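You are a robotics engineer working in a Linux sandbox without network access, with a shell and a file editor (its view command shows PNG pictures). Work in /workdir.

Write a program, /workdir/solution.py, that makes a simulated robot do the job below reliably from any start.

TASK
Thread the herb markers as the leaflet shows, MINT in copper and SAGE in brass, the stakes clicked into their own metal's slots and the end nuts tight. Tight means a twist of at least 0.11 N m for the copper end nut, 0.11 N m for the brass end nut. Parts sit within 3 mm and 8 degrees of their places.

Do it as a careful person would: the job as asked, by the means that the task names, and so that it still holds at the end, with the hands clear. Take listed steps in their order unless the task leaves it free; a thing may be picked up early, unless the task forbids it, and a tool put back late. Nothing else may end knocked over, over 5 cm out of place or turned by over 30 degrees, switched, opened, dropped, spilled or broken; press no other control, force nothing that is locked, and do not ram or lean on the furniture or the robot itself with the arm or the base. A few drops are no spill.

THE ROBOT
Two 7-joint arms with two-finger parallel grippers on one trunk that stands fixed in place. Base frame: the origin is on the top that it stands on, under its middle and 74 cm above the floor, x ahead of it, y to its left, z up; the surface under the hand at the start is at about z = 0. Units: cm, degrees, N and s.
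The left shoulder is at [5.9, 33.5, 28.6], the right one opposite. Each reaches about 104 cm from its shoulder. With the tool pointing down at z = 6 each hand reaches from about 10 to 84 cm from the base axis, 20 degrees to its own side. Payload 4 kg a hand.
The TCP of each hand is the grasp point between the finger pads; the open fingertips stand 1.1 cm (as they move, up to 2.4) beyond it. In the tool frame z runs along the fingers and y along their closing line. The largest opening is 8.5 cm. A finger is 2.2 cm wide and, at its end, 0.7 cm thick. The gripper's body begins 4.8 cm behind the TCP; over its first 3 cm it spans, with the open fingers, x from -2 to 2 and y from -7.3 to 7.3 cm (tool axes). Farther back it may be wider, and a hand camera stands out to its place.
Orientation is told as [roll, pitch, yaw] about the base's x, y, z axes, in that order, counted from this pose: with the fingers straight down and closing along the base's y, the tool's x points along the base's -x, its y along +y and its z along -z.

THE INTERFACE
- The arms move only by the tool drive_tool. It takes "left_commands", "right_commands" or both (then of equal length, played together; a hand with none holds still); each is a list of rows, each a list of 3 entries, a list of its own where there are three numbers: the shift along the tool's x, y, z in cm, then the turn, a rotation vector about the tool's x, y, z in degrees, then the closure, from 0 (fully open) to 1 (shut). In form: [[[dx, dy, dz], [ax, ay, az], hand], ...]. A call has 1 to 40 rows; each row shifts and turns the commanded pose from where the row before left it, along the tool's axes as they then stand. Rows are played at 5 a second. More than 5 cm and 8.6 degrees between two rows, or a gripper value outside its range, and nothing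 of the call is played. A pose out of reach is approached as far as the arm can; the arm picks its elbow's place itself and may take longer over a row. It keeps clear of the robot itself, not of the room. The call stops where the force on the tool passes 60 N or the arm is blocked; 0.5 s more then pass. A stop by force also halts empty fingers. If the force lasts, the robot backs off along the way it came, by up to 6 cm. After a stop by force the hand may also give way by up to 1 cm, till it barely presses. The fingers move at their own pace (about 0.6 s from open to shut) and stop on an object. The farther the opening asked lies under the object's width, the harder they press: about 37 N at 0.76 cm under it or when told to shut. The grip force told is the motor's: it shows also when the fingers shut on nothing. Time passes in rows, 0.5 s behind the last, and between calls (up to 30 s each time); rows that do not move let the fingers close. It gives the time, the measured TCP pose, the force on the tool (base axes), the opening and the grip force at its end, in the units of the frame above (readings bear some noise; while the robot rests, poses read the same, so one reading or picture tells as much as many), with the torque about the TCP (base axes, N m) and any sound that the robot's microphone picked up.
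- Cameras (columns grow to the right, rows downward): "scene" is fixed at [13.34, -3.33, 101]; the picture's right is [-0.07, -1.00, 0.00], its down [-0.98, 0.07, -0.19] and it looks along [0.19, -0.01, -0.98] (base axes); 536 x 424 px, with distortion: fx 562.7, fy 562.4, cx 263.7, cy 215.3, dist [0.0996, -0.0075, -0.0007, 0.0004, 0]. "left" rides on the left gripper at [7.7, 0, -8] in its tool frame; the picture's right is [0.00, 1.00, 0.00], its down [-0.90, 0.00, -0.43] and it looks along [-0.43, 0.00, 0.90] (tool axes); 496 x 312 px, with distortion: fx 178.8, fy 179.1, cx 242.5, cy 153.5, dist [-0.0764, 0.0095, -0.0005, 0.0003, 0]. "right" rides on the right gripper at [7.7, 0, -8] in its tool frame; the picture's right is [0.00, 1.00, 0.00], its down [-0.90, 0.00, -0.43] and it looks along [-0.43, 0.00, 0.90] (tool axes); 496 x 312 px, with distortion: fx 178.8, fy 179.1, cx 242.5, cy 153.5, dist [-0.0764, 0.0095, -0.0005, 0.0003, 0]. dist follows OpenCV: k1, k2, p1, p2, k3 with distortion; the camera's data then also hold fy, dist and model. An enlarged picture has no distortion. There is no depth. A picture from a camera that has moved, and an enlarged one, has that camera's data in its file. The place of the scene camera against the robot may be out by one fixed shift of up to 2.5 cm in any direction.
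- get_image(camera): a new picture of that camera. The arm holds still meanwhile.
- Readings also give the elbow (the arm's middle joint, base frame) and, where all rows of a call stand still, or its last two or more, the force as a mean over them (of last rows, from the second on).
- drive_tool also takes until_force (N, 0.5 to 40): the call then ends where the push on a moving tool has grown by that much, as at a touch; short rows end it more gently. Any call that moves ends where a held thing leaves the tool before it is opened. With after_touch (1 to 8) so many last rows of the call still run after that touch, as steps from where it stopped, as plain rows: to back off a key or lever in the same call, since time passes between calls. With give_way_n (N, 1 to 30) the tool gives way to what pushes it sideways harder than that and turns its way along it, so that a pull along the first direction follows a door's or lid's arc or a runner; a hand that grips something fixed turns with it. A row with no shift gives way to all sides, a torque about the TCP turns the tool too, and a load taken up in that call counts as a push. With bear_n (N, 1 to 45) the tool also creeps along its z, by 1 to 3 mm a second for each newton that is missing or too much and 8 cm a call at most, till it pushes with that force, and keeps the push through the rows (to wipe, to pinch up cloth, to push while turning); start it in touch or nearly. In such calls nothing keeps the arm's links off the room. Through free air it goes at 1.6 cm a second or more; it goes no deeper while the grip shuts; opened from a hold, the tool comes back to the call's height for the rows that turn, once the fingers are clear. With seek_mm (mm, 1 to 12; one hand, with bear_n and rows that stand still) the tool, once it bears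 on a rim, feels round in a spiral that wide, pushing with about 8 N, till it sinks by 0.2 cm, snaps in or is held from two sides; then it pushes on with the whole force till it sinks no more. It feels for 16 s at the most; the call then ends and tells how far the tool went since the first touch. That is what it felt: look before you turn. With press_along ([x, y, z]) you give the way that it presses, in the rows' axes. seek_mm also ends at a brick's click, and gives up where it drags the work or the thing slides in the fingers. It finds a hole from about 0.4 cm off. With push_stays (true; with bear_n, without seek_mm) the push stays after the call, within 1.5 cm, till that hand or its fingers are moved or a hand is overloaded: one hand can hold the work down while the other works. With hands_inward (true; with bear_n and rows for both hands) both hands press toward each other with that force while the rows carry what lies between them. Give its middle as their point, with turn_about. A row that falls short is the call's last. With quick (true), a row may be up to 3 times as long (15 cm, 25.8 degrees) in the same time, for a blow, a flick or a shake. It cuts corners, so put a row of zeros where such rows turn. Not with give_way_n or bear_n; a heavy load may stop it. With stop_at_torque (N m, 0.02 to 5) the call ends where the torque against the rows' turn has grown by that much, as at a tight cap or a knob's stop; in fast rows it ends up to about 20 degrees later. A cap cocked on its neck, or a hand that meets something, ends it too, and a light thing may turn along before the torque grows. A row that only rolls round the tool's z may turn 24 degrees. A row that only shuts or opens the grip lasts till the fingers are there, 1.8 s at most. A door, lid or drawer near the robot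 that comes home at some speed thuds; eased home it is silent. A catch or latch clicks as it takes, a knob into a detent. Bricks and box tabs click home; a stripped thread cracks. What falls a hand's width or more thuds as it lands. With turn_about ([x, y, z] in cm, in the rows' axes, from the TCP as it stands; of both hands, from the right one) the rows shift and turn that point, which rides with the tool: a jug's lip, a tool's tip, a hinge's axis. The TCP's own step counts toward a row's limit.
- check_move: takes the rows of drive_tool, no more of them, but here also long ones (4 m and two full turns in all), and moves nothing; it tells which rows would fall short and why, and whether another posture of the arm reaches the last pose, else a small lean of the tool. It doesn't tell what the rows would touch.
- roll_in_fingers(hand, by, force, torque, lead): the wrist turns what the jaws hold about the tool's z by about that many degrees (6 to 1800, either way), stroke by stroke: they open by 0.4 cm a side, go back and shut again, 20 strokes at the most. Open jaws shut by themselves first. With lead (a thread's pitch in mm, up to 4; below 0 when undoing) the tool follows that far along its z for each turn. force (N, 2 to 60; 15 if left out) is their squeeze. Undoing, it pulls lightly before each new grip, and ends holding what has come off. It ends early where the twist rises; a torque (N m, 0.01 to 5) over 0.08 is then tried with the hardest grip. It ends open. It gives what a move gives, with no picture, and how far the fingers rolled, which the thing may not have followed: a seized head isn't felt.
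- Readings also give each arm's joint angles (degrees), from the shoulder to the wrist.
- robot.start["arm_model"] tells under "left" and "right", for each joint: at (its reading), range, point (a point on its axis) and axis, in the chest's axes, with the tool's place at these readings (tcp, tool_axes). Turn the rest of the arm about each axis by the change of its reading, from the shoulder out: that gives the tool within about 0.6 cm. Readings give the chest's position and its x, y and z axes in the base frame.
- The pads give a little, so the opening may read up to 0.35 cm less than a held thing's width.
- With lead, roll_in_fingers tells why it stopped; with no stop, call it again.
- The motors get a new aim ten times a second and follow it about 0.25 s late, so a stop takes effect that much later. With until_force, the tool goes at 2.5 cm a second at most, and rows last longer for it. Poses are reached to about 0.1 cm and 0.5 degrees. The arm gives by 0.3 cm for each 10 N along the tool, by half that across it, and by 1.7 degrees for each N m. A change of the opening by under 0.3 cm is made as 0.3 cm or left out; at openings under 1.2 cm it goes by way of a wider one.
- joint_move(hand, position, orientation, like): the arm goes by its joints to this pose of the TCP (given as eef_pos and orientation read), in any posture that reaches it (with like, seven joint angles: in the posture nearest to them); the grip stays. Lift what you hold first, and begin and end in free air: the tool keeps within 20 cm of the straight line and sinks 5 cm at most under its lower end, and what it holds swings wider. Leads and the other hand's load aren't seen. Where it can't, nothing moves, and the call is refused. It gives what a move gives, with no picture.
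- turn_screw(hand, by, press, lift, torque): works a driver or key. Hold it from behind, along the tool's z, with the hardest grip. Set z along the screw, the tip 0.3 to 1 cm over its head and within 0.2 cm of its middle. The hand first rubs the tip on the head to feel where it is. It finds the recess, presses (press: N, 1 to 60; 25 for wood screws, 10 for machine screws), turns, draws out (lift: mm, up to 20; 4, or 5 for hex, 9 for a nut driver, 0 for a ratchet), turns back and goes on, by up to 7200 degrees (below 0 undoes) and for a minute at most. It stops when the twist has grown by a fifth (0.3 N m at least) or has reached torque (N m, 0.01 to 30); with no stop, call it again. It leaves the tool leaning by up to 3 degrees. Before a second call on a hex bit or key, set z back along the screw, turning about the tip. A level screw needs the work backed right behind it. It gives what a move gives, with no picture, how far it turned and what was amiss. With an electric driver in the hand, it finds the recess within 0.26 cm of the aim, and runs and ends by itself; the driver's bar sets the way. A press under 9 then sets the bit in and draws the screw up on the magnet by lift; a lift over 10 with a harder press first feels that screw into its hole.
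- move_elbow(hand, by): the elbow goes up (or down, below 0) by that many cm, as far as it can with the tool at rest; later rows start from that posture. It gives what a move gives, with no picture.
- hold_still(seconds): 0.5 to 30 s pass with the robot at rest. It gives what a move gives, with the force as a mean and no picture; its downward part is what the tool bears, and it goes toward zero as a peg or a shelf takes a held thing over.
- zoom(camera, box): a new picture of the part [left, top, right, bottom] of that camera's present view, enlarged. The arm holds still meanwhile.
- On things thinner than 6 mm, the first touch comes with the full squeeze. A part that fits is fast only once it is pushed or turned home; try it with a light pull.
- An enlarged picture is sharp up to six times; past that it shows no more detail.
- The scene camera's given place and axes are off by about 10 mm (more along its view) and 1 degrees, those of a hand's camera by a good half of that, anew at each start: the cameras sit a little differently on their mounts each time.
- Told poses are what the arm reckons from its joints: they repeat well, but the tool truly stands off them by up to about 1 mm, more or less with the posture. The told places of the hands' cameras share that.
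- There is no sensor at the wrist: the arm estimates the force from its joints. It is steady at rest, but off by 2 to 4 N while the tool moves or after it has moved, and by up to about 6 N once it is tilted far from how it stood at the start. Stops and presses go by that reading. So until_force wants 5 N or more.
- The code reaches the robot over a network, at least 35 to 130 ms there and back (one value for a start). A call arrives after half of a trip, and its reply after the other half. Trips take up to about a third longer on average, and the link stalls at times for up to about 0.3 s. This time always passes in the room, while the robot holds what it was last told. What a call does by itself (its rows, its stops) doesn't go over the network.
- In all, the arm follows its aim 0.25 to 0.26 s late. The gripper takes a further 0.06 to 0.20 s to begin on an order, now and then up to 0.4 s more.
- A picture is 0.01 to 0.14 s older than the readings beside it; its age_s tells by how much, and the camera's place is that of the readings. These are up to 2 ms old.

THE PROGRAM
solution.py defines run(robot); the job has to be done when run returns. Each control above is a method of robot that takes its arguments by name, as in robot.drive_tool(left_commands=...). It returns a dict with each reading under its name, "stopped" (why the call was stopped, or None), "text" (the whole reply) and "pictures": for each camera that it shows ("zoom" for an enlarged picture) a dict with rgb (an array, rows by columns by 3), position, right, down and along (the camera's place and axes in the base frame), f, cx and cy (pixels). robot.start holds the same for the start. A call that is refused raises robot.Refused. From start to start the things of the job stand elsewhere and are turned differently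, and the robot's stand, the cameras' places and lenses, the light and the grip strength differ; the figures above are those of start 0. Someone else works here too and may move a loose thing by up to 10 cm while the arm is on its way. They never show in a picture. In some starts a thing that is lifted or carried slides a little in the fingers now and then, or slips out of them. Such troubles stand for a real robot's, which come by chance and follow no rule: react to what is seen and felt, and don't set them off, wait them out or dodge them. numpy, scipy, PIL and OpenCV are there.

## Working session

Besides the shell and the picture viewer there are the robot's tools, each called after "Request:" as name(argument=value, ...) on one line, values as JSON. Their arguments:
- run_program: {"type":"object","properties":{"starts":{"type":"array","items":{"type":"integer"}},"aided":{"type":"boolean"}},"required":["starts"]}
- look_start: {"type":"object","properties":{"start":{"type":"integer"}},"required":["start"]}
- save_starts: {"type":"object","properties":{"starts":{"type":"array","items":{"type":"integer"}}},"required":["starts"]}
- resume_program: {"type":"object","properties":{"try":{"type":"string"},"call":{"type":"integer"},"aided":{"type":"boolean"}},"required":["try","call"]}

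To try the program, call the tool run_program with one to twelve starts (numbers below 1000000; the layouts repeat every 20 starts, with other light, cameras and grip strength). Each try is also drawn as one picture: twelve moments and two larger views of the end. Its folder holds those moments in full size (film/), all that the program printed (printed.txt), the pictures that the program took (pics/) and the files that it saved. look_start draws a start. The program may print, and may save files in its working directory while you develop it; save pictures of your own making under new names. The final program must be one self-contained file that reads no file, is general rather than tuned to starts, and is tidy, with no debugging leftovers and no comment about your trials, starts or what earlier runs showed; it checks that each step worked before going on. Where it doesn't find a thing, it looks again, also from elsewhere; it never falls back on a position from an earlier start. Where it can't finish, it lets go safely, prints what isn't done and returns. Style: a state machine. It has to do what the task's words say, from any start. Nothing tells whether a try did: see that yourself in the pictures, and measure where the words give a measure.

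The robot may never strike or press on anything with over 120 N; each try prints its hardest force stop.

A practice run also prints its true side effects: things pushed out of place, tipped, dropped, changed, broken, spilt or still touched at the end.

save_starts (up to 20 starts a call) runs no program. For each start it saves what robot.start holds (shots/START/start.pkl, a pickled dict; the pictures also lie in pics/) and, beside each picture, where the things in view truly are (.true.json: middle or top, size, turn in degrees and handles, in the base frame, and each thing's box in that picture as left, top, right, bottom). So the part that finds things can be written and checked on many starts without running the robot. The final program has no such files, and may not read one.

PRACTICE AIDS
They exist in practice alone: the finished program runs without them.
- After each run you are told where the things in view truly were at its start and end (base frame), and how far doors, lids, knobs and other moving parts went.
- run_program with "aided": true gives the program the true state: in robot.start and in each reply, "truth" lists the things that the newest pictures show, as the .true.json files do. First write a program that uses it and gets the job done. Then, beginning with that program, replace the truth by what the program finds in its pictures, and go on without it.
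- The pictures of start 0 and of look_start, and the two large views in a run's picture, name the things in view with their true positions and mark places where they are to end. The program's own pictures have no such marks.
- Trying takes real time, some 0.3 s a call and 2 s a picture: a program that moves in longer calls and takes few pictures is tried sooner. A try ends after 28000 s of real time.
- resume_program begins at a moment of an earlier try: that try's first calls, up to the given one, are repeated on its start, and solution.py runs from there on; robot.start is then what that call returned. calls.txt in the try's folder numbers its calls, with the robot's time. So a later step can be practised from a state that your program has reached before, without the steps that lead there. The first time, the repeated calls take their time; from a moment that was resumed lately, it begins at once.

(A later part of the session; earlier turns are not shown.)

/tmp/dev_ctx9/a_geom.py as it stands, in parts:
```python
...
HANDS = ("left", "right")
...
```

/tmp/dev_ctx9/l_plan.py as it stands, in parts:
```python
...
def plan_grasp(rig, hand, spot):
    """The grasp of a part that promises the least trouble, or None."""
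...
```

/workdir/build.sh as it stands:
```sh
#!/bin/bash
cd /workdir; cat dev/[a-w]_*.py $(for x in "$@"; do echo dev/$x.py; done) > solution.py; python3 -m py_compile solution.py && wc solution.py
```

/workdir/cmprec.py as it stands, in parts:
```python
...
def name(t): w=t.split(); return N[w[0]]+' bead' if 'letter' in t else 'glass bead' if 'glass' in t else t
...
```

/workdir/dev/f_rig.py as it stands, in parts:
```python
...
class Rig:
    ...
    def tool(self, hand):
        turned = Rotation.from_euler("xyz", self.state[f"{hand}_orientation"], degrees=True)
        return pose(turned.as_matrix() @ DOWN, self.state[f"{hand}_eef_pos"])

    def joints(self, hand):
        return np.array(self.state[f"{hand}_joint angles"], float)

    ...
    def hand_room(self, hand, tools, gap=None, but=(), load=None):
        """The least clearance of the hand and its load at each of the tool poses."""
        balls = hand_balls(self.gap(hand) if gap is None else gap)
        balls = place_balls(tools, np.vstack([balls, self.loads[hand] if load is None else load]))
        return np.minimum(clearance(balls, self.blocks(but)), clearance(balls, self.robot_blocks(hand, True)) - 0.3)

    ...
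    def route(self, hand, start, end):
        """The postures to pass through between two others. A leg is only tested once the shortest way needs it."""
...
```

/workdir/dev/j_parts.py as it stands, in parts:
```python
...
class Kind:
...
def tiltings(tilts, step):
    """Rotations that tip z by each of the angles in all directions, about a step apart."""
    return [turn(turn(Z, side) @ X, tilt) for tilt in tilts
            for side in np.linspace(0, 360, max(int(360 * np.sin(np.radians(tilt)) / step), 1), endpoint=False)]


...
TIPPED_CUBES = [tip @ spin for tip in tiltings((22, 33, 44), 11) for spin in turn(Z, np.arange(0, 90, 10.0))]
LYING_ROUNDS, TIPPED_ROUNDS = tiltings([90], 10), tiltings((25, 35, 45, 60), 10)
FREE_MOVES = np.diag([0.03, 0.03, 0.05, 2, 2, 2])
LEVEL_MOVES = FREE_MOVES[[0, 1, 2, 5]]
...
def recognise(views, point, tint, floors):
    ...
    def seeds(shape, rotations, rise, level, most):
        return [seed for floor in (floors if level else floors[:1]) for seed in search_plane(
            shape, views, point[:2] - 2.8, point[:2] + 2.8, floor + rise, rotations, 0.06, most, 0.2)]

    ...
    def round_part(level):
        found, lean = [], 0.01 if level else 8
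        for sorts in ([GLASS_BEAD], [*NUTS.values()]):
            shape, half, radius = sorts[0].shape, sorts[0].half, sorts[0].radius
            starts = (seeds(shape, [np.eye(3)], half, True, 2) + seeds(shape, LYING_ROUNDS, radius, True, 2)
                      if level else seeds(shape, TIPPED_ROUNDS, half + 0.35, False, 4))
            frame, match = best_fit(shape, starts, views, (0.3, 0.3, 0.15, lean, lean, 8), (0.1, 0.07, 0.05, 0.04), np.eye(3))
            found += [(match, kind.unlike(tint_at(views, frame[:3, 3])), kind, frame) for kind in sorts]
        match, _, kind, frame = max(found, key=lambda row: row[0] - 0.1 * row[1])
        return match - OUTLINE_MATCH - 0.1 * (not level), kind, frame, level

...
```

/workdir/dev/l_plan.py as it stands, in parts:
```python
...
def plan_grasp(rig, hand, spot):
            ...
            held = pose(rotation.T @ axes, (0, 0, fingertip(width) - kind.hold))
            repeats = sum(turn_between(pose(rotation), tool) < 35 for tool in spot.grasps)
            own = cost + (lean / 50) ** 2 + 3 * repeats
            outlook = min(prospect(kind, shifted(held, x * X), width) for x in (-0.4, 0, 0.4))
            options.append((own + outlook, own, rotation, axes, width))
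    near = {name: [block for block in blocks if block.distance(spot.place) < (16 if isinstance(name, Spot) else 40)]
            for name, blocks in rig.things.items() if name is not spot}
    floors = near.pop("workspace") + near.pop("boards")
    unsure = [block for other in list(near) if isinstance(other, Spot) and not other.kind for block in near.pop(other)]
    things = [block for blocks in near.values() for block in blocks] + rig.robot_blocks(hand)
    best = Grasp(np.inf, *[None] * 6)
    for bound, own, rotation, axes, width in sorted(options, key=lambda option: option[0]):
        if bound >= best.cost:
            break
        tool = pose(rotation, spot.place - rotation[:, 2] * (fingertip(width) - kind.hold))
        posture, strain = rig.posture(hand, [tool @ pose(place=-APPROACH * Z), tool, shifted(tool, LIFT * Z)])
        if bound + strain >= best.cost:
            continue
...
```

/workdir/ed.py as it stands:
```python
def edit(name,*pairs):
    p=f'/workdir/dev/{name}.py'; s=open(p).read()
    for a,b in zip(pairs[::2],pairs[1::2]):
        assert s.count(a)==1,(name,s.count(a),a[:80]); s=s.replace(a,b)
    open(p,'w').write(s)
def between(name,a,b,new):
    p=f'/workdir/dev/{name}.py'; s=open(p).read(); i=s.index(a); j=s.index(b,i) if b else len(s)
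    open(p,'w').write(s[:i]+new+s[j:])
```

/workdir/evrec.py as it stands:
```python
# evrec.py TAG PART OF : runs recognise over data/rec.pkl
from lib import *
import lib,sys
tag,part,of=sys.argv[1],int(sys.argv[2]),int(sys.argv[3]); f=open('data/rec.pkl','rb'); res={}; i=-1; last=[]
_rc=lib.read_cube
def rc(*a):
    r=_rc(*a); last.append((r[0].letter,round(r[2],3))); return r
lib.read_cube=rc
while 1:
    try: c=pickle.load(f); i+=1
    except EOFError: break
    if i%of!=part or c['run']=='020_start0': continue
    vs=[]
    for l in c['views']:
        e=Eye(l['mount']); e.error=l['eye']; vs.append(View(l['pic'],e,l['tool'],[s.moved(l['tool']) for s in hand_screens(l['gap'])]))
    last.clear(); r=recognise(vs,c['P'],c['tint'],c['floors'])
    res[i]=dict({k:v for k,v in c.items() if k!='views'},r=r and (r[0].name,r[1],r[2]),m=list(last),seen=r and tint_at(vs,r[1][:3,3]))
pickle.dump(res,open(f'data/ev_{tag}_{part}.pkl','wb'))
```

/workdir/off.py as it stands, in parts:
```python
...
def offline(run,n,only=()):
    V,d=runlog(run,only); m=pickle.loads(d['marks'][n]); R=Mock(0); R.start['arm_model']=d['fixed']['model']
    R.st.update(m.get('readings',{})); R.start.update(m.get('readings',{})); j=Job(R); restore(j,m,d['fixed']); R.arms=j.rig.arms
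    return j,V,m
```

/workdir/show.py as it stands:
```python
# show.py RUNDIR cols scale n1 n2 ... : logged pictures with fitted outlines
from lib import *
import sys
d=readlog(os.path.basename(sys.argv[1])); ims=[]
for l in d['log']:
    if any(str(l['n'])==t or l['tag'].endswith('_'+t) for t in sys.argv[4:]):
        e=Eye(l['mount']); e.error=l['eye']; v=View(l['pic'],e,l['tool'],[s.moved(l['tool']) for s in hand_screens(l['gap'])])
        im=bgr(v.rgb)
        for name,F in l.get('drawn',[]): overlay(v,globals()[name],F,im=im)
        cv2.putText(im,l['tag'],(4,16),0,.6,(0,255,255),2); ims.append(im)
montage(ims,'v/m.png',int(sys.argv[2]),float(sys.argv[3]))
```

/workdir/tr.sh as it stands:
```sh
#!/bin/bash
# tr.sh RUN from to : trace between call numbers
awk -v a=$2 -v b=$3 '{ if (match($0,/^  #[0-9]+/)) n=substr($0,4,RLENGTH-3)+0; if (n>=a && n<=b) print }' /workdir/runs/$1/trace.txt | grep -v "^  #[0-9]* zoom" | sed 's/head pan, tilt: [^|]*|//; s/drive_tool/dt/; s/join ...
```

```bash
cd /workdir && cat dev/f_rig.py; grep -n "no way" runs/029_start105/printed.txt runs/029_start106/printed.txt | head -3; grep -n "== PICK_PART" runs/029_start105/trace.txt | tail -14 | head -3;  grep -n "== PICK_PART" runs/029_start106/trace.txt | tail -14 | head -4; cat off.py
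```

```text
# ---------------------------------------------------------------- moving and looking

class Setback(Exception):
    """A step did not work; it may be tried again."""


class Refusal(Setback):
    """The robot would not carry out a call."""


class OutOfReach(Setback):
    """An arm has no pose for what it is to do."""


SWIVELS = np.arange(-50.0, 81.0, 10.0)
NO_LOAD = np.zeros((0, 4))


class Rig:
    """The robot with its last readings, the poses it was told to hold and the things around it."""

    def __init__(self, robot):
        self.robot, self.state = robot, robot.start
        chest = pose(np.array(self.state["chest axes"]).T, self.state["chest position"])
        self.arms = {h: Arm(self.state["arm_model"][h], chest) for h in HANDS}
        self.eyes = {h: Eye(inverse(self.tool(h)) @ camera_pose(self.state["pictures"][h])) for h in HANDS}
        self.aims = {h: self.tool(h) for h in HANDS}
        self.closures = dict.fromkeys(HANDS, 0.0)
        self.loads = dict.fromkeys(HANDS, NO_LOAD)
        self.met = {h: [] for h in HANDS}
        self.trails = {h: collections.deque(maxlen=12) for h in HANDS}
        self.things, self.screens, self.sounds = {}, [], ""
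        self.lenses = {h: self.view(h, self.state["pictures"][h]) for h in HANDS}

    def call(self, name, **arguments):
        try:
            self.state = {**self.state, **getattr(self.robot, name)(**arguments)}
        except self.robot.Refused as refusal:
            raise Refusal(f"{name} was refused: {refusal}") from refusal
        self.sounds += "".join(line for line in self.state["text"].splitlines() if line.startswith("heard"))
        return self.state

    def check_for_drop(self):
        if "left the tool" in str(self.state["stopped"]):
            raise Setback("it has slipped out of the fingers")

    def tool(self, hand):
        turned = Rotation.from_euler("xyz", self.state[f"{hand}_orientation"], degrees=True)
        return pose(turned.as_matrix() @ DOWN, self.state[f"{hand}_eef_pos"])

    def joints(self, hand):
        return np.array(self.state[f"{hand}_joint angles"], float)

    def gap(self, hand):
        return float(self.state[f"{hand}_finger_gap"])

    def force(self, hand):
        return np.array(self.state[f"{hand}_wrist_force"], float)

    # --- what is in the way

    def robot_blocks(self, hand, with_load=False):
        """The trunk, both arms' feet and the other arm."""
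        other = OTHER[hand]
        arm, tool = self.arms[other], self.tool(other)
        elbow, wrist, _ = (a[0] for a in arm.forward(self.joints(other)))
        feet = [Block.capsule(a.shoulder * (1, 1, 0), a.shoulder, 5.5) for a in self.arms.values()]
        limbs = [Block.capsule(arm.shoulder, elbow, 6), Block.capsule(elbow, wrist, 6)]
        load = [Block(pose(place=ball[:3]), (0, 0, 0), ball[3]) for ball in self.loads[other]]
        return TRUNK + feet + limbs + [block.moved(tool) for block in hand_blocks(self.gap(other)) + load * with_load]

    def blocks(self, but=()):
        return [block for name, blocks in self.things.items() if name not in but for block in blocks]

    def hand_room(self, hand, tools, gap=None, but=(), load=None):
        """The least clearance of the hand and its load at each of the tool poses."""
        balls = hand_balls(self.gap(hand) if gap is None else gap)
        balls = place_balls(tools, np.vstack([balls, self.loads[hand] if load is None else load]))
        return np.minimum(clearance(balls, self.blocks(but)), clearance(balls, self.robot_blocks(hand, True)) - 0.3)

    def arm_room(self, hand, joints):
        return clearance(arm_balls(self.arms[hand], joints), self.blocks() + self.robot_blocks(hand))

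    def line_room(self, hand, start, goal):
        """The least clearance of the hand on a straight move without a turn."""
        return self.hand_room(hand, np.linspace(start, goal, 9)).min()

    def posture(self, hand, tools):
        """The best joint angles for the first of the poses that serve for all of them, and their cost."""
        arm = self.arms[hand]
        options = np.stack([arm.postures(tool, SWIVELS) for tool in tools])
        slack = arm.slack(options).min(axis=0)
        room = self.arm_room(hand, options.reshape(-1, 7)).reshape(len(tools), -1).min(axis=0)
        jumps = np.abs(options - options[0]).max(axis=(0, 2))
        lift, twist = options[..., 1].min(axis=0), options[..., 5].min(axis=0)
        fit = (slack >= (10, 6, 10, 2.5, 10, 5, 10)).all(axis=1) & (room > 1) & (jumps < 100) & (twist > 12)
        fit &= carry(tools[0], -arm.links[2] * Z)[0] > -3
        cost = (np.maximum(1 - slack / (30, 20, 30, 10, 30, 20, 40), 0) ** 2).sum(axis=1) * 3
        cost += ((SWIVELS - 25) / 50) ** 2 + np.maximum(1 - room / 6, 0)
        cost += np.maximum(1 - lift / 15, 0) + np.maximum(1 - twist / 35, 0)
        cost += np.abs(options[0] - self.joints(hand)).max(axis=1) / 300
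        cost += sum(3 * (np.abs(options - joints)[..., :6].max(axis=2).min(axis=0) < 20) for joints in self.met[hand])
        best = int(np.argmin(np.where(fit, cost, np.inf)))
        return (options[0, best], float(cost[best])) if fit[best] else (None, np.inf)

    # --- moves

    def settle(self, hand, aim):
        """Notes the commanded pose: the aim, unless the move was stopped or has ended elsewhere."""
        tool = self.tool(hand)
        near = np.linalg.norm(tool[:3, 3] - aim[:3, 3]) < 0.4 and turn_between(tool, aim) < 2
        self.aims[hand] = aim if near and not self.state["stopped"] else tool

    def corrected(self, hand, goal):
        """The aim that brings the tool to a goal close by, if it stays as far off its aim as it is now."""
        return self.aims[hand] @ inverse(self.tool(hand)) @ goal

    def drive(self, hand, rows, **options):
        self.call("drive_tool", **{f"{hand}_commands": rows}, **options)

    def rest_rows(self, hand, count):
        return [[[0.0] * 3, [0.0] * 3, self.closures[hand]]] * count

    def glide(self, hand, goal, step=2.5, **options):
        """A straight move; tells whether it got there."""
        start = self.aims[hand]
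        shift = goal[:3, 3] - start[:3, 3]
        twist = Rotation.from_matrix(start[:3, :3].T @ goal[:3, :3]).as_rotvec()
        count = int(np.clip(np.ceil(max(np.linalg.norm(shift) / step, np.degrees(np.linalg.norm(twist)) / 6)), 1, 40))
        axes = start[:3, :3] @ Rotation.from_rotvec(np.outer(np.arange(count) / count, twist)).as_matrix()
        self.drive(hand, [[(shift @ a / count).tolist(), np.degrees(twist / count).tolist(), self.closures[hand]]
                          for a in axes], **options)
        self.settle(hand, goal)
        tool = self.tool(hand)
        return not self.state["stopped"] and np.linalg.norm(tool[:3, 3] - goal[:3, 3]) < 0.4

    def go(self, hand, goal, step=2.5):
        """A straight move through free air; if the arm meets something, it goes back and shuns that posture."""
        start = self.aims[hand]
        if not self.glide(hand, goal, step) and (self.state["stopped"] or not self.glide(hand, goal, step)):
            self.check_for_drop()
            reason = self.state["stopped"] or "out of reach"
            self.met[hand].append(self.joints(hand))
            self.glide(hand, start, step)
            raise Setback(f"the {hand} hand did not get to its goal: {reason}")

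    def grip(self, hand, gap):
        self.closures[hand] = float(np.clip(1 - gap / OPEN, 0, 1))
        self.drive(hand, self.rest_rows(hand, 1))
        return self.gap(hand)

    def room(self, hand, joints):
        """The least clearance of the arm, its hand and its load, and the TCP's place, for rows of joint angles."""
        tools = self.arms[hand].forward(joints)[2]
        return np.minimum(self.hand_room(hand, tools), self.arm_room(hand, joints)), tools[:, :3, 3]

    def path_is_free(self, hand, start, end, margin):
        """Whether the arm can turn its joints evenly from one posture to another; near a tight end it needs less room."""
        room, places = self.room(hand, np.linspace(start, end, 8 + int(np.abs(end - start).max() / 2)))
        ramps = [room[k] - 0.3 + np.linalg.norm(places - places[k], axis=1) * margin / 8 for k in (0, -1)]
        return bool((room >= np.minimum(np.minimum(*ramps), margin)).all())

    def waypoints(self, hand, start, end):
        """Free postures for a way: above its ends, high on the arm's own side, strewn round these, or lately passed."""
        arm = self.arms[hand]
        tools = [shifted(frame, Z * max(height - frame[2, 3], 3))
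                 for height in (14, 22, 30, 38) for frame in arm.forward(np.linspace(start, end, 3))[2]]
        tools += [pose(downward(yaw), (32, 17 * arm.side, 34)) for yaw in (0, 90, -90, 180)]
        stops = [stop for stop, _ in (self.posture(hand, [tool]) for tool in tools) if stop is not None]
        seeds = np.array([start, end] * 3 + stops)
        strewn = seeds + np.random.default_rng(0).normal(size=(12, *seeds.shape)) * np.linspace(6, 30, 12)[:, None, None]
        stops = np.vstack([*stops, *strewn, *self.trails[hand]])
        room, places = self.room(hand, stops)
        handy = (arm.slack(stops).min(axis=1) > 2.5) & (stops[:, 1::2].min(axis=1) > 6)
        return stops[handy & (room > 2.8) & (np.abs(places - (30, 0, 25)) < (25, 48, 25)).all(axis=1)]

    def route(self, hand, start, end):
        """The postures to pass through between two others. A leg is only tested once the shortest way needs it."""
        if self.path_is_free(hand, start, end, 2.5):
            return []
        stops = np.vstack([start, self.waypoints(hand, start, end), end])
        last = len(stops) - 1
        for margin in (2.5, 1.2):
            lengths, free = np.abs(stops[:, None] - stops).max(axis=-1) + 25, set()
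            for _ in range(400):
                before, way = dijkstra(lengths, indices=0, return_predecessors=True)[1], [last]
                while way[0] > 0:
                    way.insert(0, before[way[0]])
                if way[0] < 0:
                    break
                untested = set(zip(way, way[1:])) - free
                if not untested:
                    return stops[way[1:-1]]
                leg = min(untested, key=lambda leg: (leg[0] != 0, leg[1] != last))
                if self.path_is_free(hand, stops[leg[0]], stops[leg[1]], margin):
                    free.add(leg)
                else:
                    lengths[leg] = lengths[leg[::-1]] = np.inf
        self.met[hand].append(end)
        raise OutOfReach(f"there is no free way for the {hand} arm")

    def joint_move(self, hand, goal, posture):
        """Gives the reason if the move was stopped."""
        angles = Rotation.from_matrix(goal[:3, :3] @ DOWN).as_euler("xyz", degrees=True)
        self.call("joint_move", hand=hand, position=goal[:3, 3].tolist(), orientation=angles.tolist(), like=posture.tolist())
        self.settle(hand, goal)
        return self.state["stopped"]

    def turn_joints(self, hand, start, end, goal=None):
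        """Turns the joints evenly, in stages so short that the robot has no cause to choose another way."""
        tools = self.arms[hand].forward(np.linspace(start, end, 21))[2]
        goal, places = tools[-1] if goal is None else goal, tools[:, :3, 3]
        stray = np.linalg.norm(places - np.linspace(places[0], places[-1], 21), axis=1).max()
        if stray < 14 and min(places[0, 2], places[-1, 2]) - places[:, 2].min() < 3.5:
            try:
                reason = self.joint_move(hand, goal, end)
            except Refusal:
                if np.abs(end - start).max() < 15:
                    raise
            else:
                if not reason:
                    return
                self.check_for_drop()
                self.met[hand] += [self.joints(hand), end]
                self.joint_move(hand, tools[0], start)
                raise Setback(f"the {hand} arm did not get to its goal: {reason}")
        self.turn_joints(hand, start, (start + end) / 2)
        self.turn_joints(hand, (start + end) / 2, end, goal)

    def travel(self, hand, goal, posture=None):
        """Takes the tool to a pose, round whatever is in the way."""
        posture = self.posture(hand, [goal])[0] if posture is None else posture
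        if posture is None:
            raise OutOfReach(f"the {hand} arm cannot reach its goal")
        stops = self.route(hand, self.joints(hand), posture)
        self.trails[hand].extend([self.joints(hand), *stops])
        for stop in stops:
            self.turn_joints(hand, self.joints(hand), stop)
        self.turn_joints(hand, self.joints(hand), posture, goal)

    def park(self, hand):
        """Takes a hand to its own side, out of the other's way."""
        place = (40, 40 * self.arms[hand].side, 32)
        if np.linalg.norm(self.tool(hand)[:3, 3] - place) > 3:
            goals = [pose(downward(yaw), place) for yaw in range(0, 360, 30)]
            self.travel(hand, min(goals, key=lambda goal: self.posture(hand, [goal])[1]))

    def choose(self, hand, options):
        """Of options given as a cost, tool poses and notes, the cheapest within reach: its poses, a posture, its notes."""
        best = (np.inf, None)
        for cost, tools, *notes in sorted(options, key=lambda option: option[0]):
            if cost >= best[0]:
                break
            posture, strain = self.posture(hand, tools)
            best = min(best, (cost + strain, tools, posture, *notes), key=lambda row: row[0])
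        if best[1] is None:
            raise OutOfReach(f"the {hand} arm finds no pose for its next move")
        return best[1:]

    # --- pictures

    def view(self, hand, picture):
        tool = self.tool(hand)
        fingers = [screen.moved(tool) for screen in hand_screens(self.gap(hand))]
        return View(picture, self.eyes[hand], tool, fingers + self.robot_blocks(hand) + self.screens)

    def look_round(self, hand):
        return self.view(hand, self.call("get_image", camera=hand)["pictures"][hand])

    def look(self, hand, points, spare=0.0):
        """An enlarged picture that takes in the points with so many cm to spare."""
        lens, points = self.lenses[hand], np.atleast_2d(points)
        local = carry(inverse(self.tool(hand) @ lens.eye.mount @ lens.eye.error), points)
        at = np.clip(lens.pixels(local), 0, lens.size)
        extent = np.ptp(at, axis=0) + 2 * spare * lens.focal[0] / max(np.linalg.norm(local, axis=1).min(), 1.0)
        size = lens.size * np.clip((extent / lens.size).max(), 1 / 6, 1)
        corner = np.clip((at.min(axis=0) + at.max(axis=0) - size) / 2, 0, lens.size - size)
        box = [int(round(v)) for v in (*corner, *(corner + size))]
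        return self.view(hand, self.call("zoom", camera=hand, box=box)["pictures"]["zoom"])

    @staticmethod
    def viewpoint(target, distance, yaw, lean=0.0, aside=0.0):
        """The tool pose from which the camera sees a target clear of the fingers."""
        rotation = downward(yaw, lean)
        return pose(rotation, np.asarray(target) - rotation @ (CAMERA + distance * unit((-0.2, 0, 1)) + aside * Y))

    def take_vantage(self, hand, target, distance, lean=0.0, asides=(0,), shunned=()):
        """Goes where the camera sees a target, unlike the shunned poses; gives the poses that are so far aside."""
        self.park(OTHER[hand])
        options, around = [], target + 1.2 * grid((-1, 1), (-1, 1), (0, 0.7))
        for yaw, more, farther in itertools.product(range(0, 360, 45), (0, 15, -15, 30, -30), (0, 6)):
            tools = [self.viewpoint(target, distance + farther, yaw, lean + more, aside) for aside in asides]
            if self.line_room(hand, tools[0], tools[-1]) > 2:
                hidden = np.mean([np.any([screen.hides(carry(tool, CAMERA), around)
                                          for screen in self.screens + self.robot_blocks(hand)], axis=0) for tool in tools])
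                repeats = sum(turn_between(tools[0], tool) < 60 for tool in shunned)
                options.append((abs(more) / 30 + farther / 4 + 6 * hidden + 2 * repeats, tools))
        tools, posture = self.choose(hand, options)
        self.travel(hand, tools[0], posture)
        return tools
runs/029_start105/printed.txt:9:PICK_PART: there is no way to grasp the copper end nut
runs/029_start105/printed.txt:10:PICK_PART: there is no way to grasp the copper end nut
runs/029_start105/printed.txt:11:PICK_PART: there is no way to grasp the copper end nut
1019:== PICK_PART after #635 t=1200 : M bead on the copper stake
1063:== PICK_PART after #660 t=1234 : copper end nut on the copper stake
1102:== PICK_PART after #683 t=1291 : copper end nut on the copper stake
988:== PICK_PART after #606 t=1098 : copper end nut on the copper stake
1017:== PICK_PART after #625 t=1131 : copper end nut on the copper stake
1085:== PICK_PART after #669 t=1359 : brass end nut on the brass stake
1167:== PICK_PART after #714 t=1445 : brass end nut on the brass stake
# offline restore of a logged moment on the kinematic mock
from mock import *
import sys
src=open('/workdir/dev/x_log.py').read(); exec(src[src.index('def restore'):src.index('def wrap_state')])
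def offline(run,n,only=()):
    V,d=runlog(run,only); m=pickle.loads(d['marks'][n]); R=Mock(0); R.start['arm_model']=d['fixed']['model']
    R.st.update(m.get('readings',{})); R.start.update(m.get('readings',{})); j=Job(R); restore(j,m,d['fixed']); R.arms=j.rig.arms
    return j,V,m
```

```bash
cd /workdir && sed -n 1085,1112p runs/029_start105/trace.txt | cut -c1-190; ./tr.sh 029_start106 690 716 190 | tail -40; python3 show.py runs/029_start105 2 1.0 681 683; cp v/m.png v/m1.png; python3 show.py runs/029_start106 2 1.0 712 714
```

```text
  #675 t=1272 drive_tool left  -> [ 28.32 -37.74  11.85] z[ 0.11 -0.37 -0.92] yaw 76 gap 0.0 F[ 0.4 -0.8  1.6] 
  SETBACK forced drop
== RECOVER after #675 t=1272 : copper end nut on the copper stake
== SEARCH after #675 t=1272 : copper end nut on the copper stake
  #676 t=1276 joint_move left  -> [37.43 -7.34 27.79] z[ 0.14 -0.24 -0.96] yaw 39 gap 0.0 F[-0.1  0.1  2.2] 
  #677 t=1280 joint_move left  -> [39.99 39.96 31.97] z[-0. -0. -1.] yaw 60 gap 0.0 F[0.3 0.  3.2] 
  #678 t=1283 joint_move right  -> [ 34.32 -36.    35.7 ] z[-0.19 -0.   -0.98] yaw -0 gap 3.0 F[-0.5  0.9 -1.6] 
  #679 zoom right
    take_in: stakes {} spots (37,46 co) (34,46 N ) (34,48 co) (33,50 S ) (33,52 S ) (32,21 O !) (32,16 R ) (33,-6 R ) (22,-33 br!) (28,-3 br) (17,3 R ) (24,1 co) (29,-42 co)
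== FIND_PART after #679 t=1283 : copper end nut on the copper stake
  #680 t=1289 joint_move right  -> [ 36.26 -40.02  13.5 ] z[ 0.  0. -1.] yaw -45 gap 3.0 F[-0.5  1.3 -0.1] 
  #681 zoom right
  #682 t=1291 drive_tool right  -> [ 26.35 -49.9   13.44] z[ 0.  0. -1.] yaw -45 gap 3.0 F[-1.3  0.5 -0.2] 
  #683 zoom right
    recognise: [ 28.81 -42.46   0.9 ] floors [0.0] -> copper end nut [ 28.99 -42.55   0.79] z[-0.04  1.    0.  ] head 2.4 level True [truth copper end nut err [ 0.09 -0.05 -0.01] yaw -176.0]
  cpu 3.4
== FIND_PART after #683 t=1291 : copper end nut on the copper stake
== PICK_PART after #683 t=1291 : copper end nut on the copper stake
    plan_grasp: right None
  #684 t=1303 joint_move right  -> [ 26.07 -45.37  13.58] z[-0.07  0.14 -0.99] yaw -59 gap 3.0 F[-0.1 -0.5 -0.5] 
  #685 t=1305 joint_move right  -> [ 39.99 -39.95  32.05] z[-0. -0. -1.] yaw -60 gap 3.0 F[-1.  -0.4 -1.8] 
    plan_grasp: left None
  SETBACK there is no way to grasp the copper end nut
  cpu 11.0
== RECOVER after #685 t=1305 : copper end nut on the copper stake
== SEARCH after #685 t=1305 : copper end nut on the copper stake
  #686 t=1310 joint_move right  -> [ 34.77 -36.03  35.68] z[-0.19  0.   -0.98] yaw -0 gap 3.0 F[-1.1  0.3 -1.7] 
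  #687 zoom right
  SETBACK not to be seen: brass end nut on the brass stake
== RECOVER after #693 t=1404 : brass end nut on the brass stake
== SEARCH after #693 t=1404 : brass end nut on the brass stake
  #694 t=1409 jm right  -> [ 41.48 -13.41  35.66] z[-0.19 -0.   -0.98] yaw -0 gap 2.81 F[ 0.7  1.1 -2.5] 
    track_jig: moved 0.059911834485817245 share 0.90 [35.14 -7.33  7.4 ] z[0. 0. 1.] head 82.4
    take_in: stakes {} spots (42,41 O ) (38,43 co) (38,47 S ) (38,45 O ) (37,10 R ) (37,16 O !) (42,-45 T ) (38,-16 R ) (32,1 O ) (30,-15 R ) (34,-1 co) (35,-10 br) (40,0 R ) (37,-1 co) (33,
== FIND_PART after #695 t=1409 : brass end nut on the brass stake
  #696 t=1416 jm right  -> [ 41.32 -20.51  19.58] z[-0.    0.26 -0.97] yaw -90 gap 2.81 F[ 1.2 -0.1 -2.1] 
  #698 t=1417 dt right  -> [ 27.26 -20.46  19.48] z[ 0.    0.26 -0.97] yaw -90 gap 2.81 F[ 1.5 -0.2 -0.5] 
    recognise: [ 34.31 -13.77   8.3 ] floors [7.4] -> None [truth round glass bead err [-0.19 -1.97 -0.9 ] yaw -25.0]
  cpu 3.3
== FIND_PART after #699 t=1417 : brass end nut on the brass stake
  #700 t=1423 jm right  -> [ 41.74 -16.6   19.51] z[-0.    0.26 -0.97] yaw -90 gap 2.81 F[-0.4  1.1 -0.5] 
  #702 t=1425 dt right  -> [ 27.73 -16.65  19.48] z[ 0.    0.26 -0.97] yaw -90 gap 2.81 F[ 0.2  1.9 -0.7] 
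    recognise: [34.69 -9.93  8.3 ] floors [7.4] -> None [truth round glass bead err [ 0.19  1.87 -0.9 ] yaw -25.0]
== FIND_PART after #703 t=1425 : brass end nut on the brass stake
  #704 t=1430 jm right  -> [ 40.41 -17.1   22.53] z[-0.    0.26 -0.97] yaw -90 gap 2.81 F[ 0.1  1.7 -0.9] 
  #705 t=1431 jm right  -> [ 40.27 -17.    19.56] z[-0.    0.26 -0.97] yaw -90 gap 2.81 F[ 0.5  2.3 -0.7] 
  #707 t=1432 dt right  -> [ 26.24 -17.06  19.53] z[ 0.    0.26 -0.97] yaw -90 gap 2.81 F[ 1.5  0.5 -1.3] 
    recognise: [ 33.24 -10.32   8.3 ] floors [7.4] -> None [truth round glass bead err [-1.26  1.48 -0.9 ] yaw -25.0]
  cpu 3.4
== FIND_PART after #708 t=1432 : brass end nut on the brass stake
== SEARCH after #708 t=1432 : brass end nut on the brass stake
  #709 t=1439 jm right  -> [ 48.83 -14.03  35.65] z[-0.19  0.   -0.98] yaw 0 gap 2.81 F[ 1.6  1.  -1. ] 
    track_jig: moved 0.023621103852917796 share 0.73 [35.15 -7.32  7.4 ] z[0. 0. 1.] head 82.5
    take_in: stakes {} spots (42,41 O ) (38,43 co) (38,47 S ) (38,45 O ) (37,10 R ) (37,16 O !) (42,-45 T ) (38,-16 R ) (32,1 O ) (30,-15 R ) (34,-1 co) (35,-10 br) (40,0 R ) (37,-1 co) (33,
== FIND_PART after #710 t=1439 : brass end nut on the brass stake
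  #711 t=1443 jm right  -> [ 46.19 -11.66  19.52] z[-0.18  0.18 -0.97] yaw -45 gap 2.81 F[ 0.5  0.1 -0.5] 
  #713 t=1445 dt right  -> [ 36.29 -21.48  19.54] z[-0.18  0.18 -0.97] yaw -45 gap 2.81 F[ 0.7  1.4 -1.2] 
    recognise: [ 36.5  -11.82   8.3 ] floors [7.4] -> brass end nut [ 36.53 -11.79   8.15] z[ 0.4  -0.92 -0.  ] head 23.5 level True [truth brass end nut err [ 0.03  0.11 -0.15] yaw 41.0]
== FIND_PART after #714 t=1445 : brass end nut on the brass stake
== PICK_PART after #714 t=1445 : brass end nut on the brass stake
    plan_grasp: right None
  #715 t=1463 jm right  -> [ 40.04 -40.02  32.  ] z[ 0. -0. -1.] yaw -90 gap 2.81 F[ 1.1  1.  -1.7] 
    plan_grasp: left None
  SETBACK there is no way to grasp the brass end nut
  cpu 24.9
== RECOVER after #715 t=1463 : brass end nut on the brass stake
== SEARCH after #715 t=1463 : brass end nut on the brass stake
  #716 t=1478 jm right  -> [ 42.28 -11.79  35.65] z[-0.19  0.   -0.98] yaw 0 gap 2.81 F[ 0.5  0.8 -1.5] 
```

View /workdir/v/m1.png

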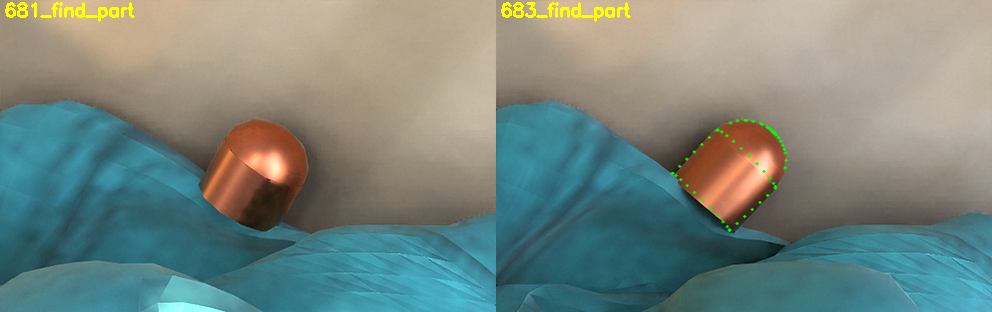

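View /workdir/v/m.png

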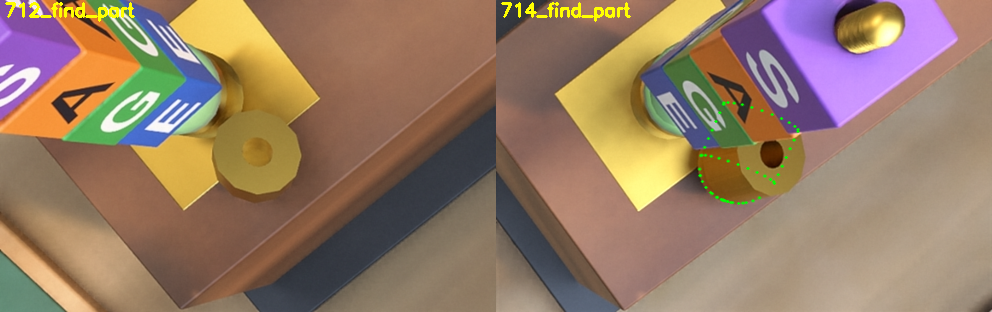

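```bash
cd /workdir && cat dev/g_shapes.py dev/e_fit.py; cat /tmp/ev.err; ls -la data/ev_g2* 2>/dev/null
```

```text
# ---------------------------------------------------------------- the things of the kit

WORDS = {"copper": "MINT", "brass": "SAGE"}
JIG_TOP, SLOT_OFFSET = 7.4, 4.5
BLADE, COLLAR, ROD_TIP = 6.2, 1.2, 10.4
COLLAR_WIDTH, ROD_WIDTH = 1.8, 0.48


def jig_shape():
    """The top of the jig; x runs along the slots."""
    edges = [rectangle(7.985, 3.18, step=0.53)]
    for side, half in itertools.product((1, -1), ((1.977, 1.576), (0.77, 0.2))):
        edges.append(rectangle(*half, middle=(side * SLOT_OFFSET, 0), step=0.23))
    return Shape(edges)


def stake_shape():
    """From the collar's underside, z runs up the rod and x across the blade."""
    width, thick = 0.69, 0.11
    out, end = turn(Y, np.linspace(90, 270, 11)) @ Z, (width - BLADE) * Z
    edges = [ring(0.89, COLLAR - 0.12, (1, 0), (0.7, 0.7)), ring(0.78, COLLAR, (0, 1))]
    for face in (Y, -Y):
        edges += [crease(width * side + thick * face - 0.1 * Z, width * side + thick * face + end, face, side, 0.37)
                  for side in (X, -X)]
        edges.append(np.hstack([end + thick * face + width * out, np.cross(Y, out), np.tile(face, (len(out), 1)), out]))
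    collar, arc = [(0.6, 0), (0.78, 0), (0.86, 0.03), (0.89, 0.13), (0.89, 0.45)], np.radians([0, 25, 50, 75, 89])
    skins = [lathe(collar + [(0.89, 0.75), (0.89, COLLAR - 0.12)]),
             lathe([(0.24, z) for z in np.linspace(COLLAR + 0.5, ROD_TIP - 0.5, 18)]),
             lathe(np.column_stack([0.25 * np.cos(arc), ROD_TIP - 0.25 + 0.25 * np.sin(arc)]), 8),
             np.array([np.hstack([end + y * Y + width * out, out]) for y in np.linspace(-0.07, 0.07, 8)])]
    return Shape(edges, skins, [Block.between((-0.6, -0.6, 0.08), (0.6, 0.6, 1.0))])


def cube_shape(holes):
    edges = [ring(0.31, side * 0.9, (0, side), count=12) for side in holes]
    for a, b in itertools.combinations(np.vstack([np.eye(3), -np.eye(3)]), 2):
        if a @ b == 0:
            along = 0.8 * np.cross(a, b)
            edges.append(crease(0.88 * (a + b) - along, 0.88 * (a + b) + along, a, b, 0.22))
    return Shape(edges)


def glass_shape():
    heights = np.linspace(-1, 1, 7)
    edges = [edge for side in (1, -1) for edge in (ring(0.715, side * 0.62, (0, side), (0.87, 0.5 * side), 24),
                                                   ring(0.3, side * 0.62, (0, side), count=14))]
    return Shape(edges, [lathe(np.column_stack([0.925 - 0.16 * heights ** 2, 0.62 * heights]))])


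def nut_shape():
    arc = np.radians(np.linspace(20, 88, 7))
    skins = [lathe([(0.81, z) for z in np.linspace(-0.9, 0.24, 7)]),
             lathe(np.column_stack([0.77 * np.cos(arc), 0.28 + 0.645 * np.sin(arc)]))]
    return Shape([ring(0.82, -0.9, (0, -1), (1, 0), 24), ring(0.81, 0.24, (1, 0), (0.6, 0.8), 24)], skins,
                 [Block.between((-0.55, -0.55, -0.8), (0.55, 0.55, 0.55))])


JIG, STAKE, GLASS, NUT = jig_shape(), stake_shape(), glass_shape(), nut_shape()
CUBE, PLAIN_CUBE = cube_shape((1, -1)), cube_shape(())


# ---------------------------------------------------------------- fitting outlines to pictures

def crease(a, b, face, other=None, step=0.2):
    """Rows of point, direction and the two faces' normals along a straight edge."""
    a, b = np.array(a, float), np.array(b, float)
    count = max(int(np.linalg.norm(b - a) / step), 1)
    points = a + np.outer((np.arange(count) + 0.7) / (count + 0.4), b - a)
    return np.hstack([points, np.tile([*unit(b - a), *face, *(face if other is None else other)], (count, 1))])


def rectangle(half_x, half_y, z=0.0, middle=(0, 0), step=0.2):
    corners = np.array([(1, 1, 0), (-1, 1, 0), (-1, -1, 0), (1, -1, 0)]) * (half_x, half_y, 0) + (*middle, z)
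    return np.vstack([crease(corners[i - 1], corners[i], Z, step=step) for i in range(4)])


def ring(radius, z, face, other=None, count=20):
    """A round edge about the z axis; the faces' normals are given as outward and upward parts."""
    out = turn(Z, (np.arange(count) + 0.5) * 360 / count) @ X
    normals = [out * n[0] + Z * n[1] for n in (face, face if other is None else other)]
    return np.hstack([out * radius + Z * z, np.cross(Z, out), *normals])


def lathe(profile, count=28):
    """Points and normals of the smooth skin that a profile of radius and height sweeps about z, foot first."""
    profile = np.array(profile, float)
    slope = unit(np.gradient(profile, axis=0))
    out = (turn(Z, np.linspace(0, 360, count + 1)) @ X)[None]
    points = out * profile[:, None, :1] + Z * profile[:, None, 1:]
    return np.concatenate([points, out * slope[:, None, 1:] - Z * slope[:, None, :1]], axis=-1)


class Shape:
    """The edges and smooth skins of a thing, and the blocks of it that may hide them."""

    def __init__(self, edges, skins=(), screens=()):
        self.edges, self.skins, self.screens = np.vstack(edges), skins, screens

    def outline(self, eye):
        """The points and directions of the lines that show from a place in the thing's own axes."""
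        e = self.edges
        rays = unit(eye - e[:, :3])
        rows = [e[np.maximum((rays * e[:, 6:9]).sum(axis=1), (rays * e[:, 9:]).sum(axis=1)) > 0.12, :6]]
        for skin in self.skins:
            facing = ((eye - skin[..., :3]) * skin[..., 3:]).sum(axis=-1)
            for a, b in ((np.s_[:-1], np.s_[1:]), (np.s_[:, :-1], np.s_[:, 1:])):
                cross = facing[a] * facing[b] < 0
                share = (facing[a][cross] / (facing[a][cross] - facing[b][cross]))[:, None]
                limb = skin[a][cross] * (1 - share) + skin[b][cross] * share
                rows.append(np.hstack([limb[:, :3], unit(np.cross(limb[:, 3:], eye - limb[:, :3]))]))
        rows = np.vstack(rows)
        for screen in self.screens:
            rows = rows[~screen.hides(eye, rows[:, :3])]
        return rows[:, :3], rows[:, 3:]

    def drawn(self, frame, view):
        """The outline's points that the view shows, with their pixels and their normals in the picture."""
        points, along = self.outline(carry(inverse(frame), view.place))
        shown = view.shows(carry(frame, points))
        points, along = points[shown], along[shown]
        at = view.project(carry(frame, points))
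        tangents = unit(view.project(carry(frame, points + 0.01 * along)) - at)
        return points, at, tangents[:, ::-1] * (1, -1)


BINS = 12


def edge_maps(view):
    """For each direction, how clearly an edge crosses it at each pixel, from 0 to 1."""
    image = cv2.GaussianBlur(view.rgb, (0, 0), 0.7)
    dx, dy = (cv2.Sobel(image, cv2.CV_32F, *order) / 8 for order in ((1, 0), (0, 1)))
    xx, yy, xy = (dx * dx).sum(axis=2), (dy * dy).sum(axis=2), (dx * dy).sum(axis=2)
    total = xx + yy + 1e-6
    faint = 2.5 * np.sqrt(np.median(total)) + 0.04 * cv2.GaussianBlur(image.max(axis=2), (0, 0), 3) + 0.5
    seen = ndimage.binary_erosion(view.seen, iterations=2)
    clear = total / (total + faint ** 2) * seen
    angles = np.arange(BINS) * np.pi / BINS
    return np.stack([clear * (((c * c * xx + 2 * c * s * xy + s * s * yy) / total) ** 3 - 0.25)
                     for c, s in zip(np.cos(angles), np.sin(angles))]).astype(np.float32) / 0.75


def bins_of(normals):
    return np.round(np.arctan2(normals[:, 1], normals[:, 0]) * BINS / np.pi).astype(int) % BINS


def search_plane(shape, views, low, high, height, rotations, cm_per_pixel, most=1, apart=3.0):
    """The likeliest poses of a thing whose origin lies in a patch of a level plane, best first."""
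    scores = 0
    for view in views:
        above = from_above(view, low, high, height, cm_per_pixel)
        (columns, rows), (u0, v0) = above.size, above.size // 2
        maps = np.pad(edge_maps(above), ((0, 0), (v0, v0), (u0, u0)))
        layers = np.zeros((len(rotations), rows, columns), np.float32)
        for rotation, layer in zip(rotations, layers):
            _, at, normals = shape.drawn(pose(rotation, above.plane[v0, u0]), above)
            for (u, v), k in zip(np.round(at).astype(int), bins_of(normals)):
                layer += maps[k, v:v + rows, u:u + columns] / len(at)
        scores = scores + layers
    found = []
    for _ in range(most):
        k, v, u = np.unravel_index(scores.argmax(), scores.shape)
        found.append(pose(rotations[k], above.plane[v, u]))
        near = np.linalg.norm(above.plane - above.plane[v, u], axis=-1) < apart
        for rotation, layer in zip(rotations, scores):
            if np.trace(rotation.T @ rotations[k]) > 2.96:
                layer[near] = -1
    return found


def search_steps(shape, frames, view, steps, pivot, size=2.4, cm_per_pixel=0.04):
    """The best pose that one of the steps along a pivot's axes (a shift, then a turn) makes of one of the frames."""
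    turns = pivot[:3, :3] @ Rotation.from_rotvec(steps[:, 3:], degrees=True).as_matrix()
    places, shown = carry(pivot, steps[:, :3]), shape.drawn(frames[0], view)[0]
    small = shrunk(view, carry(frames[0], shown.mean(axis=0) if len(shown) else np.zeros(3)), size, cm_per_pixel)
    maps = edge_maps(small)
    scores = np.tile(-0.02 * (steps ** 2 / np.maximum(steps ** 2, 1e-9).max(axis=0)).sum(axis=1), (len(frames), 1))
    for frame, row in zip(frames, scores):
        points, _, normals = shape.drawn(frame, small)
        for point, k in zip(carry(inverse(pivot) @ frame, points), bins_of(normals)):
            u, v = np.clip(np.round(small.project(places + turns @ point)), 0, small.size - 1).astype(int).T
            row += maps[k, v, u] / len(points)
    k, best = np.unravel_index(scores.argmax(), scores.shape)
    return pose(turns[best], places[best]) @ inverse(pivot) @ frames[k]


def edges_near(shape, frame, view, reach):
    """For each outline point, the edge in the picture within so many pixels across it."""
    points, at, normals = shape.drawn(frame, view)
    if not len(points):
        return points, normals, np.zeros(0), np.zeros(0), np.zeros(0)
    steps = np.arange(-np.ceil(reach) - 2, np.ceil(reach) + 2.1, 0.5)
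    lines = at[:, None] + steps[:, None] * normals[:, None]
    beside = (normals[:, ::-1] * (1, -1))[:, None] * np.clip(0.035 * view.scale(frame[:3, 3]), 1, 3)
    profile = sum(sample(view.smooth, lines + k * beside) for k in (-1, -0.5, 0, 0.5, 1)) / 5
    slope, steps = np.linalg.norm(profile[:, 4:] - profile[:, :-4], axis=-1) / 2, steps[2:-2]
    peaks = (slope[:, 1:-1] >= slope[:, :-2]) & (slope[:, 1:-1] > slope[:, 2:])
    faint = 1.5 + 0.02 * profile.max(axis=-1).mean(axis=1)
    merit = peaks * np.sqrt(slope[:, 1:-1]) * np.exp(-(steps[1:-1] / reach) ** 2)
    rows, k = np.arange(len(points)), merit.argmax(axis=1) + 1
    before, top, after = slope[rows, k - 1], slope[rows, k], slope[rows, k + 1]
    offsets = steps[k] + 0.25 * (before - after) / np.minimum(before - 2 * top + after, -1e-6)
    clear = top ** 2 / (top ** 2 + faint ** 2) * peaks.any(axis=1)
    return points, normals, (at * normals).sum(axis=1) + offsets, clear, offsets


def fit(shape, frame, views, freedom, reaches=(0.15, 0.1, 0.06, 0.04), axes=None, about=None, eye=None):
    """Moves a pose till the outline lies on the edges in all views, looking ever less far (in cm) for them.

    Freedom is how far it may be off along the axes and about a point (its own, if none are given).
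    With an eye, that camera's error is found as well. Gives the pose and the share of the outline that fits.
    """
    pivot = pose(frame[:3, :3] if axes is None else axes, frame[:3, 3] if about is None else about)
    own, first_error = inverse(pivot) @ frame, np.eye(4) if eye is None else eye.error
    spread = np.concatenate([freedom, [0.8, 0.8, 0.8, 1, 1, 1] if eye else []])
    spread = spread * np.resize([1, 1, 1] + [np.pi / 180] * 3, len(spread))
    state = np.zeros(len(spread))

    def placed(values):
        if eye:
            eye.error = first_error @ nudge(values[6:])
        return pivot @ nudge(values[:6]) @ own

    for reach in reaches:
        pixels = [max(reach * view.scale(frame[:3, 3]), 2.0) for view in views]
        found = [edges_near(shape, placed(state), view, px) for view, px in zip(views, pixels)]
        trust = np.concatenate([f[3] * min(1.0, 40 / max(len(f[3]), 1)) for f in found])
        widths = np.concatenate([np.full(len(f[3]), px / 3) for f, px in zip(found, pixels)])

        def misses(values):
            at = placed(values)
            return np.concatenate([(v.project(carry(at, f[0])) * f[1]).sum(axis=1) - f[2] for v, f in zip(views, found)])

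        slopes = np.column_stack([(misses(state + 1e-4 * e) - misses(state)) / 1e-4 for e in np.eye(len(state))])
        for _ in range(4):
            miss = misses(state)
            weighted = slopes.T * trust / (1 + (miss / widths) ** 2) ** 2 / widths ** 2
            state = state - np.linalg.solve(weighted @ slopes + np.diag(spread ** -2.0),
                                            weighted @ miss + state / spread ** 2)
    frame = placed(state)
    return frame, float(np.mean([agreement(shape, frame, view) for view in views]))


def best_fit(shape, seeds, *arguments, **options):
    return max((fit(shape, seed, *arguments, **options) for seed in seeds), key=lambda pair: pair[1])


def agreement(shape, frame, view, within=0.025):
    """The share of the outline that has an edge on it."""
    pixels = max(within * view.scale(frame[:3, 3]), 1.0)
    clear, offsets = edges_near(shape, frame, view, 2.5 * pixels)[3:]
    return float((clear * np.exp(-(offsets / pixels) ** 2 / 2)).sum() / max(len(clear), 8))
```

```bash
cd /workdir && pkill -f evrec.py; python3 - <<'E'
from ed import *
edit('j_parts','''            starts = (seeds(shape, [np.eye(3)], half, True, 2) + seeds(shape, LYING_ROUNDS, radius, True, 2)
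''','''            starts = (seeds(shape, STANDING_ROUNDS, half, True, 3) + seeds(shape, LYING_ROUNDS, radius, True, 2)
''','''LYING_ROUNDS, TIPPED_ROUNDS = tiltings([90], 10), tiltings((25, 35, 45, 60), 10)
''','''STANDING_ROUNDS, LYING_ROUNDS, TIPPED_ROUNDS = (tiltings(tilts, 10) for tilts in ((0, 180), [90], (25, 35, 45, 60)))
''')
edit('l_plan','''    unsure = [block for other in list(near) if isinstance(other, Spot) and not other.kind for block in near.pop(other)]
''','''    unsure = [block for name in list(near) if name == "cloths" or isinstance(name, Spot) and not name.kind
              for block in near.pop(name)]
''')
E
./build.sh; (python3 evrec.py g2 0 2 & python3 evrec.py g2 1 2; wait) > /dev/null 2>/tmp/ev.err &
cat > t75.py <<'E'
from off import *
import lib
j,V,m=offline('029_start105',683)
sp=[s for s in j.bench.spots if s.kind is not None and 'copper' in s.kind.name][0]
for h in HANDS:
    p=plan_grasp(j.rig,h,sp); print(h, p and (round(p.cost,1),p.tool[:3,3],p.tool[:3,2],p.tool[:3,1],p.opening))
    if p: print(j.rig.hand_room(h,[p.hover,p.tool]), j.rig.route(h,j.rig.joints(h),p.posture))
E
python3 t75.py
```

```text
  2435  15009 123438 solution.py
left (np.float64(28.1), array([ 28.94, -41.46,   2.67]), array([ 0.03, -0.77, -0.64]), array([-1.  , -0.04,  0.  ]), 3.2800000000000002)
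[ 4.15 -0.89] []
right (np.float64(28.0), array([ 28.93, -41.31,   2.57]), array([ 0.03, -0.82, -0.57]), array([-1.  , -0.04,  0.  ]), 3.2800000000000002)
[ 3.76 -1.14] [[-51.23  47.25 -78.01 127.43  44.37  82.91 142.12]]
```

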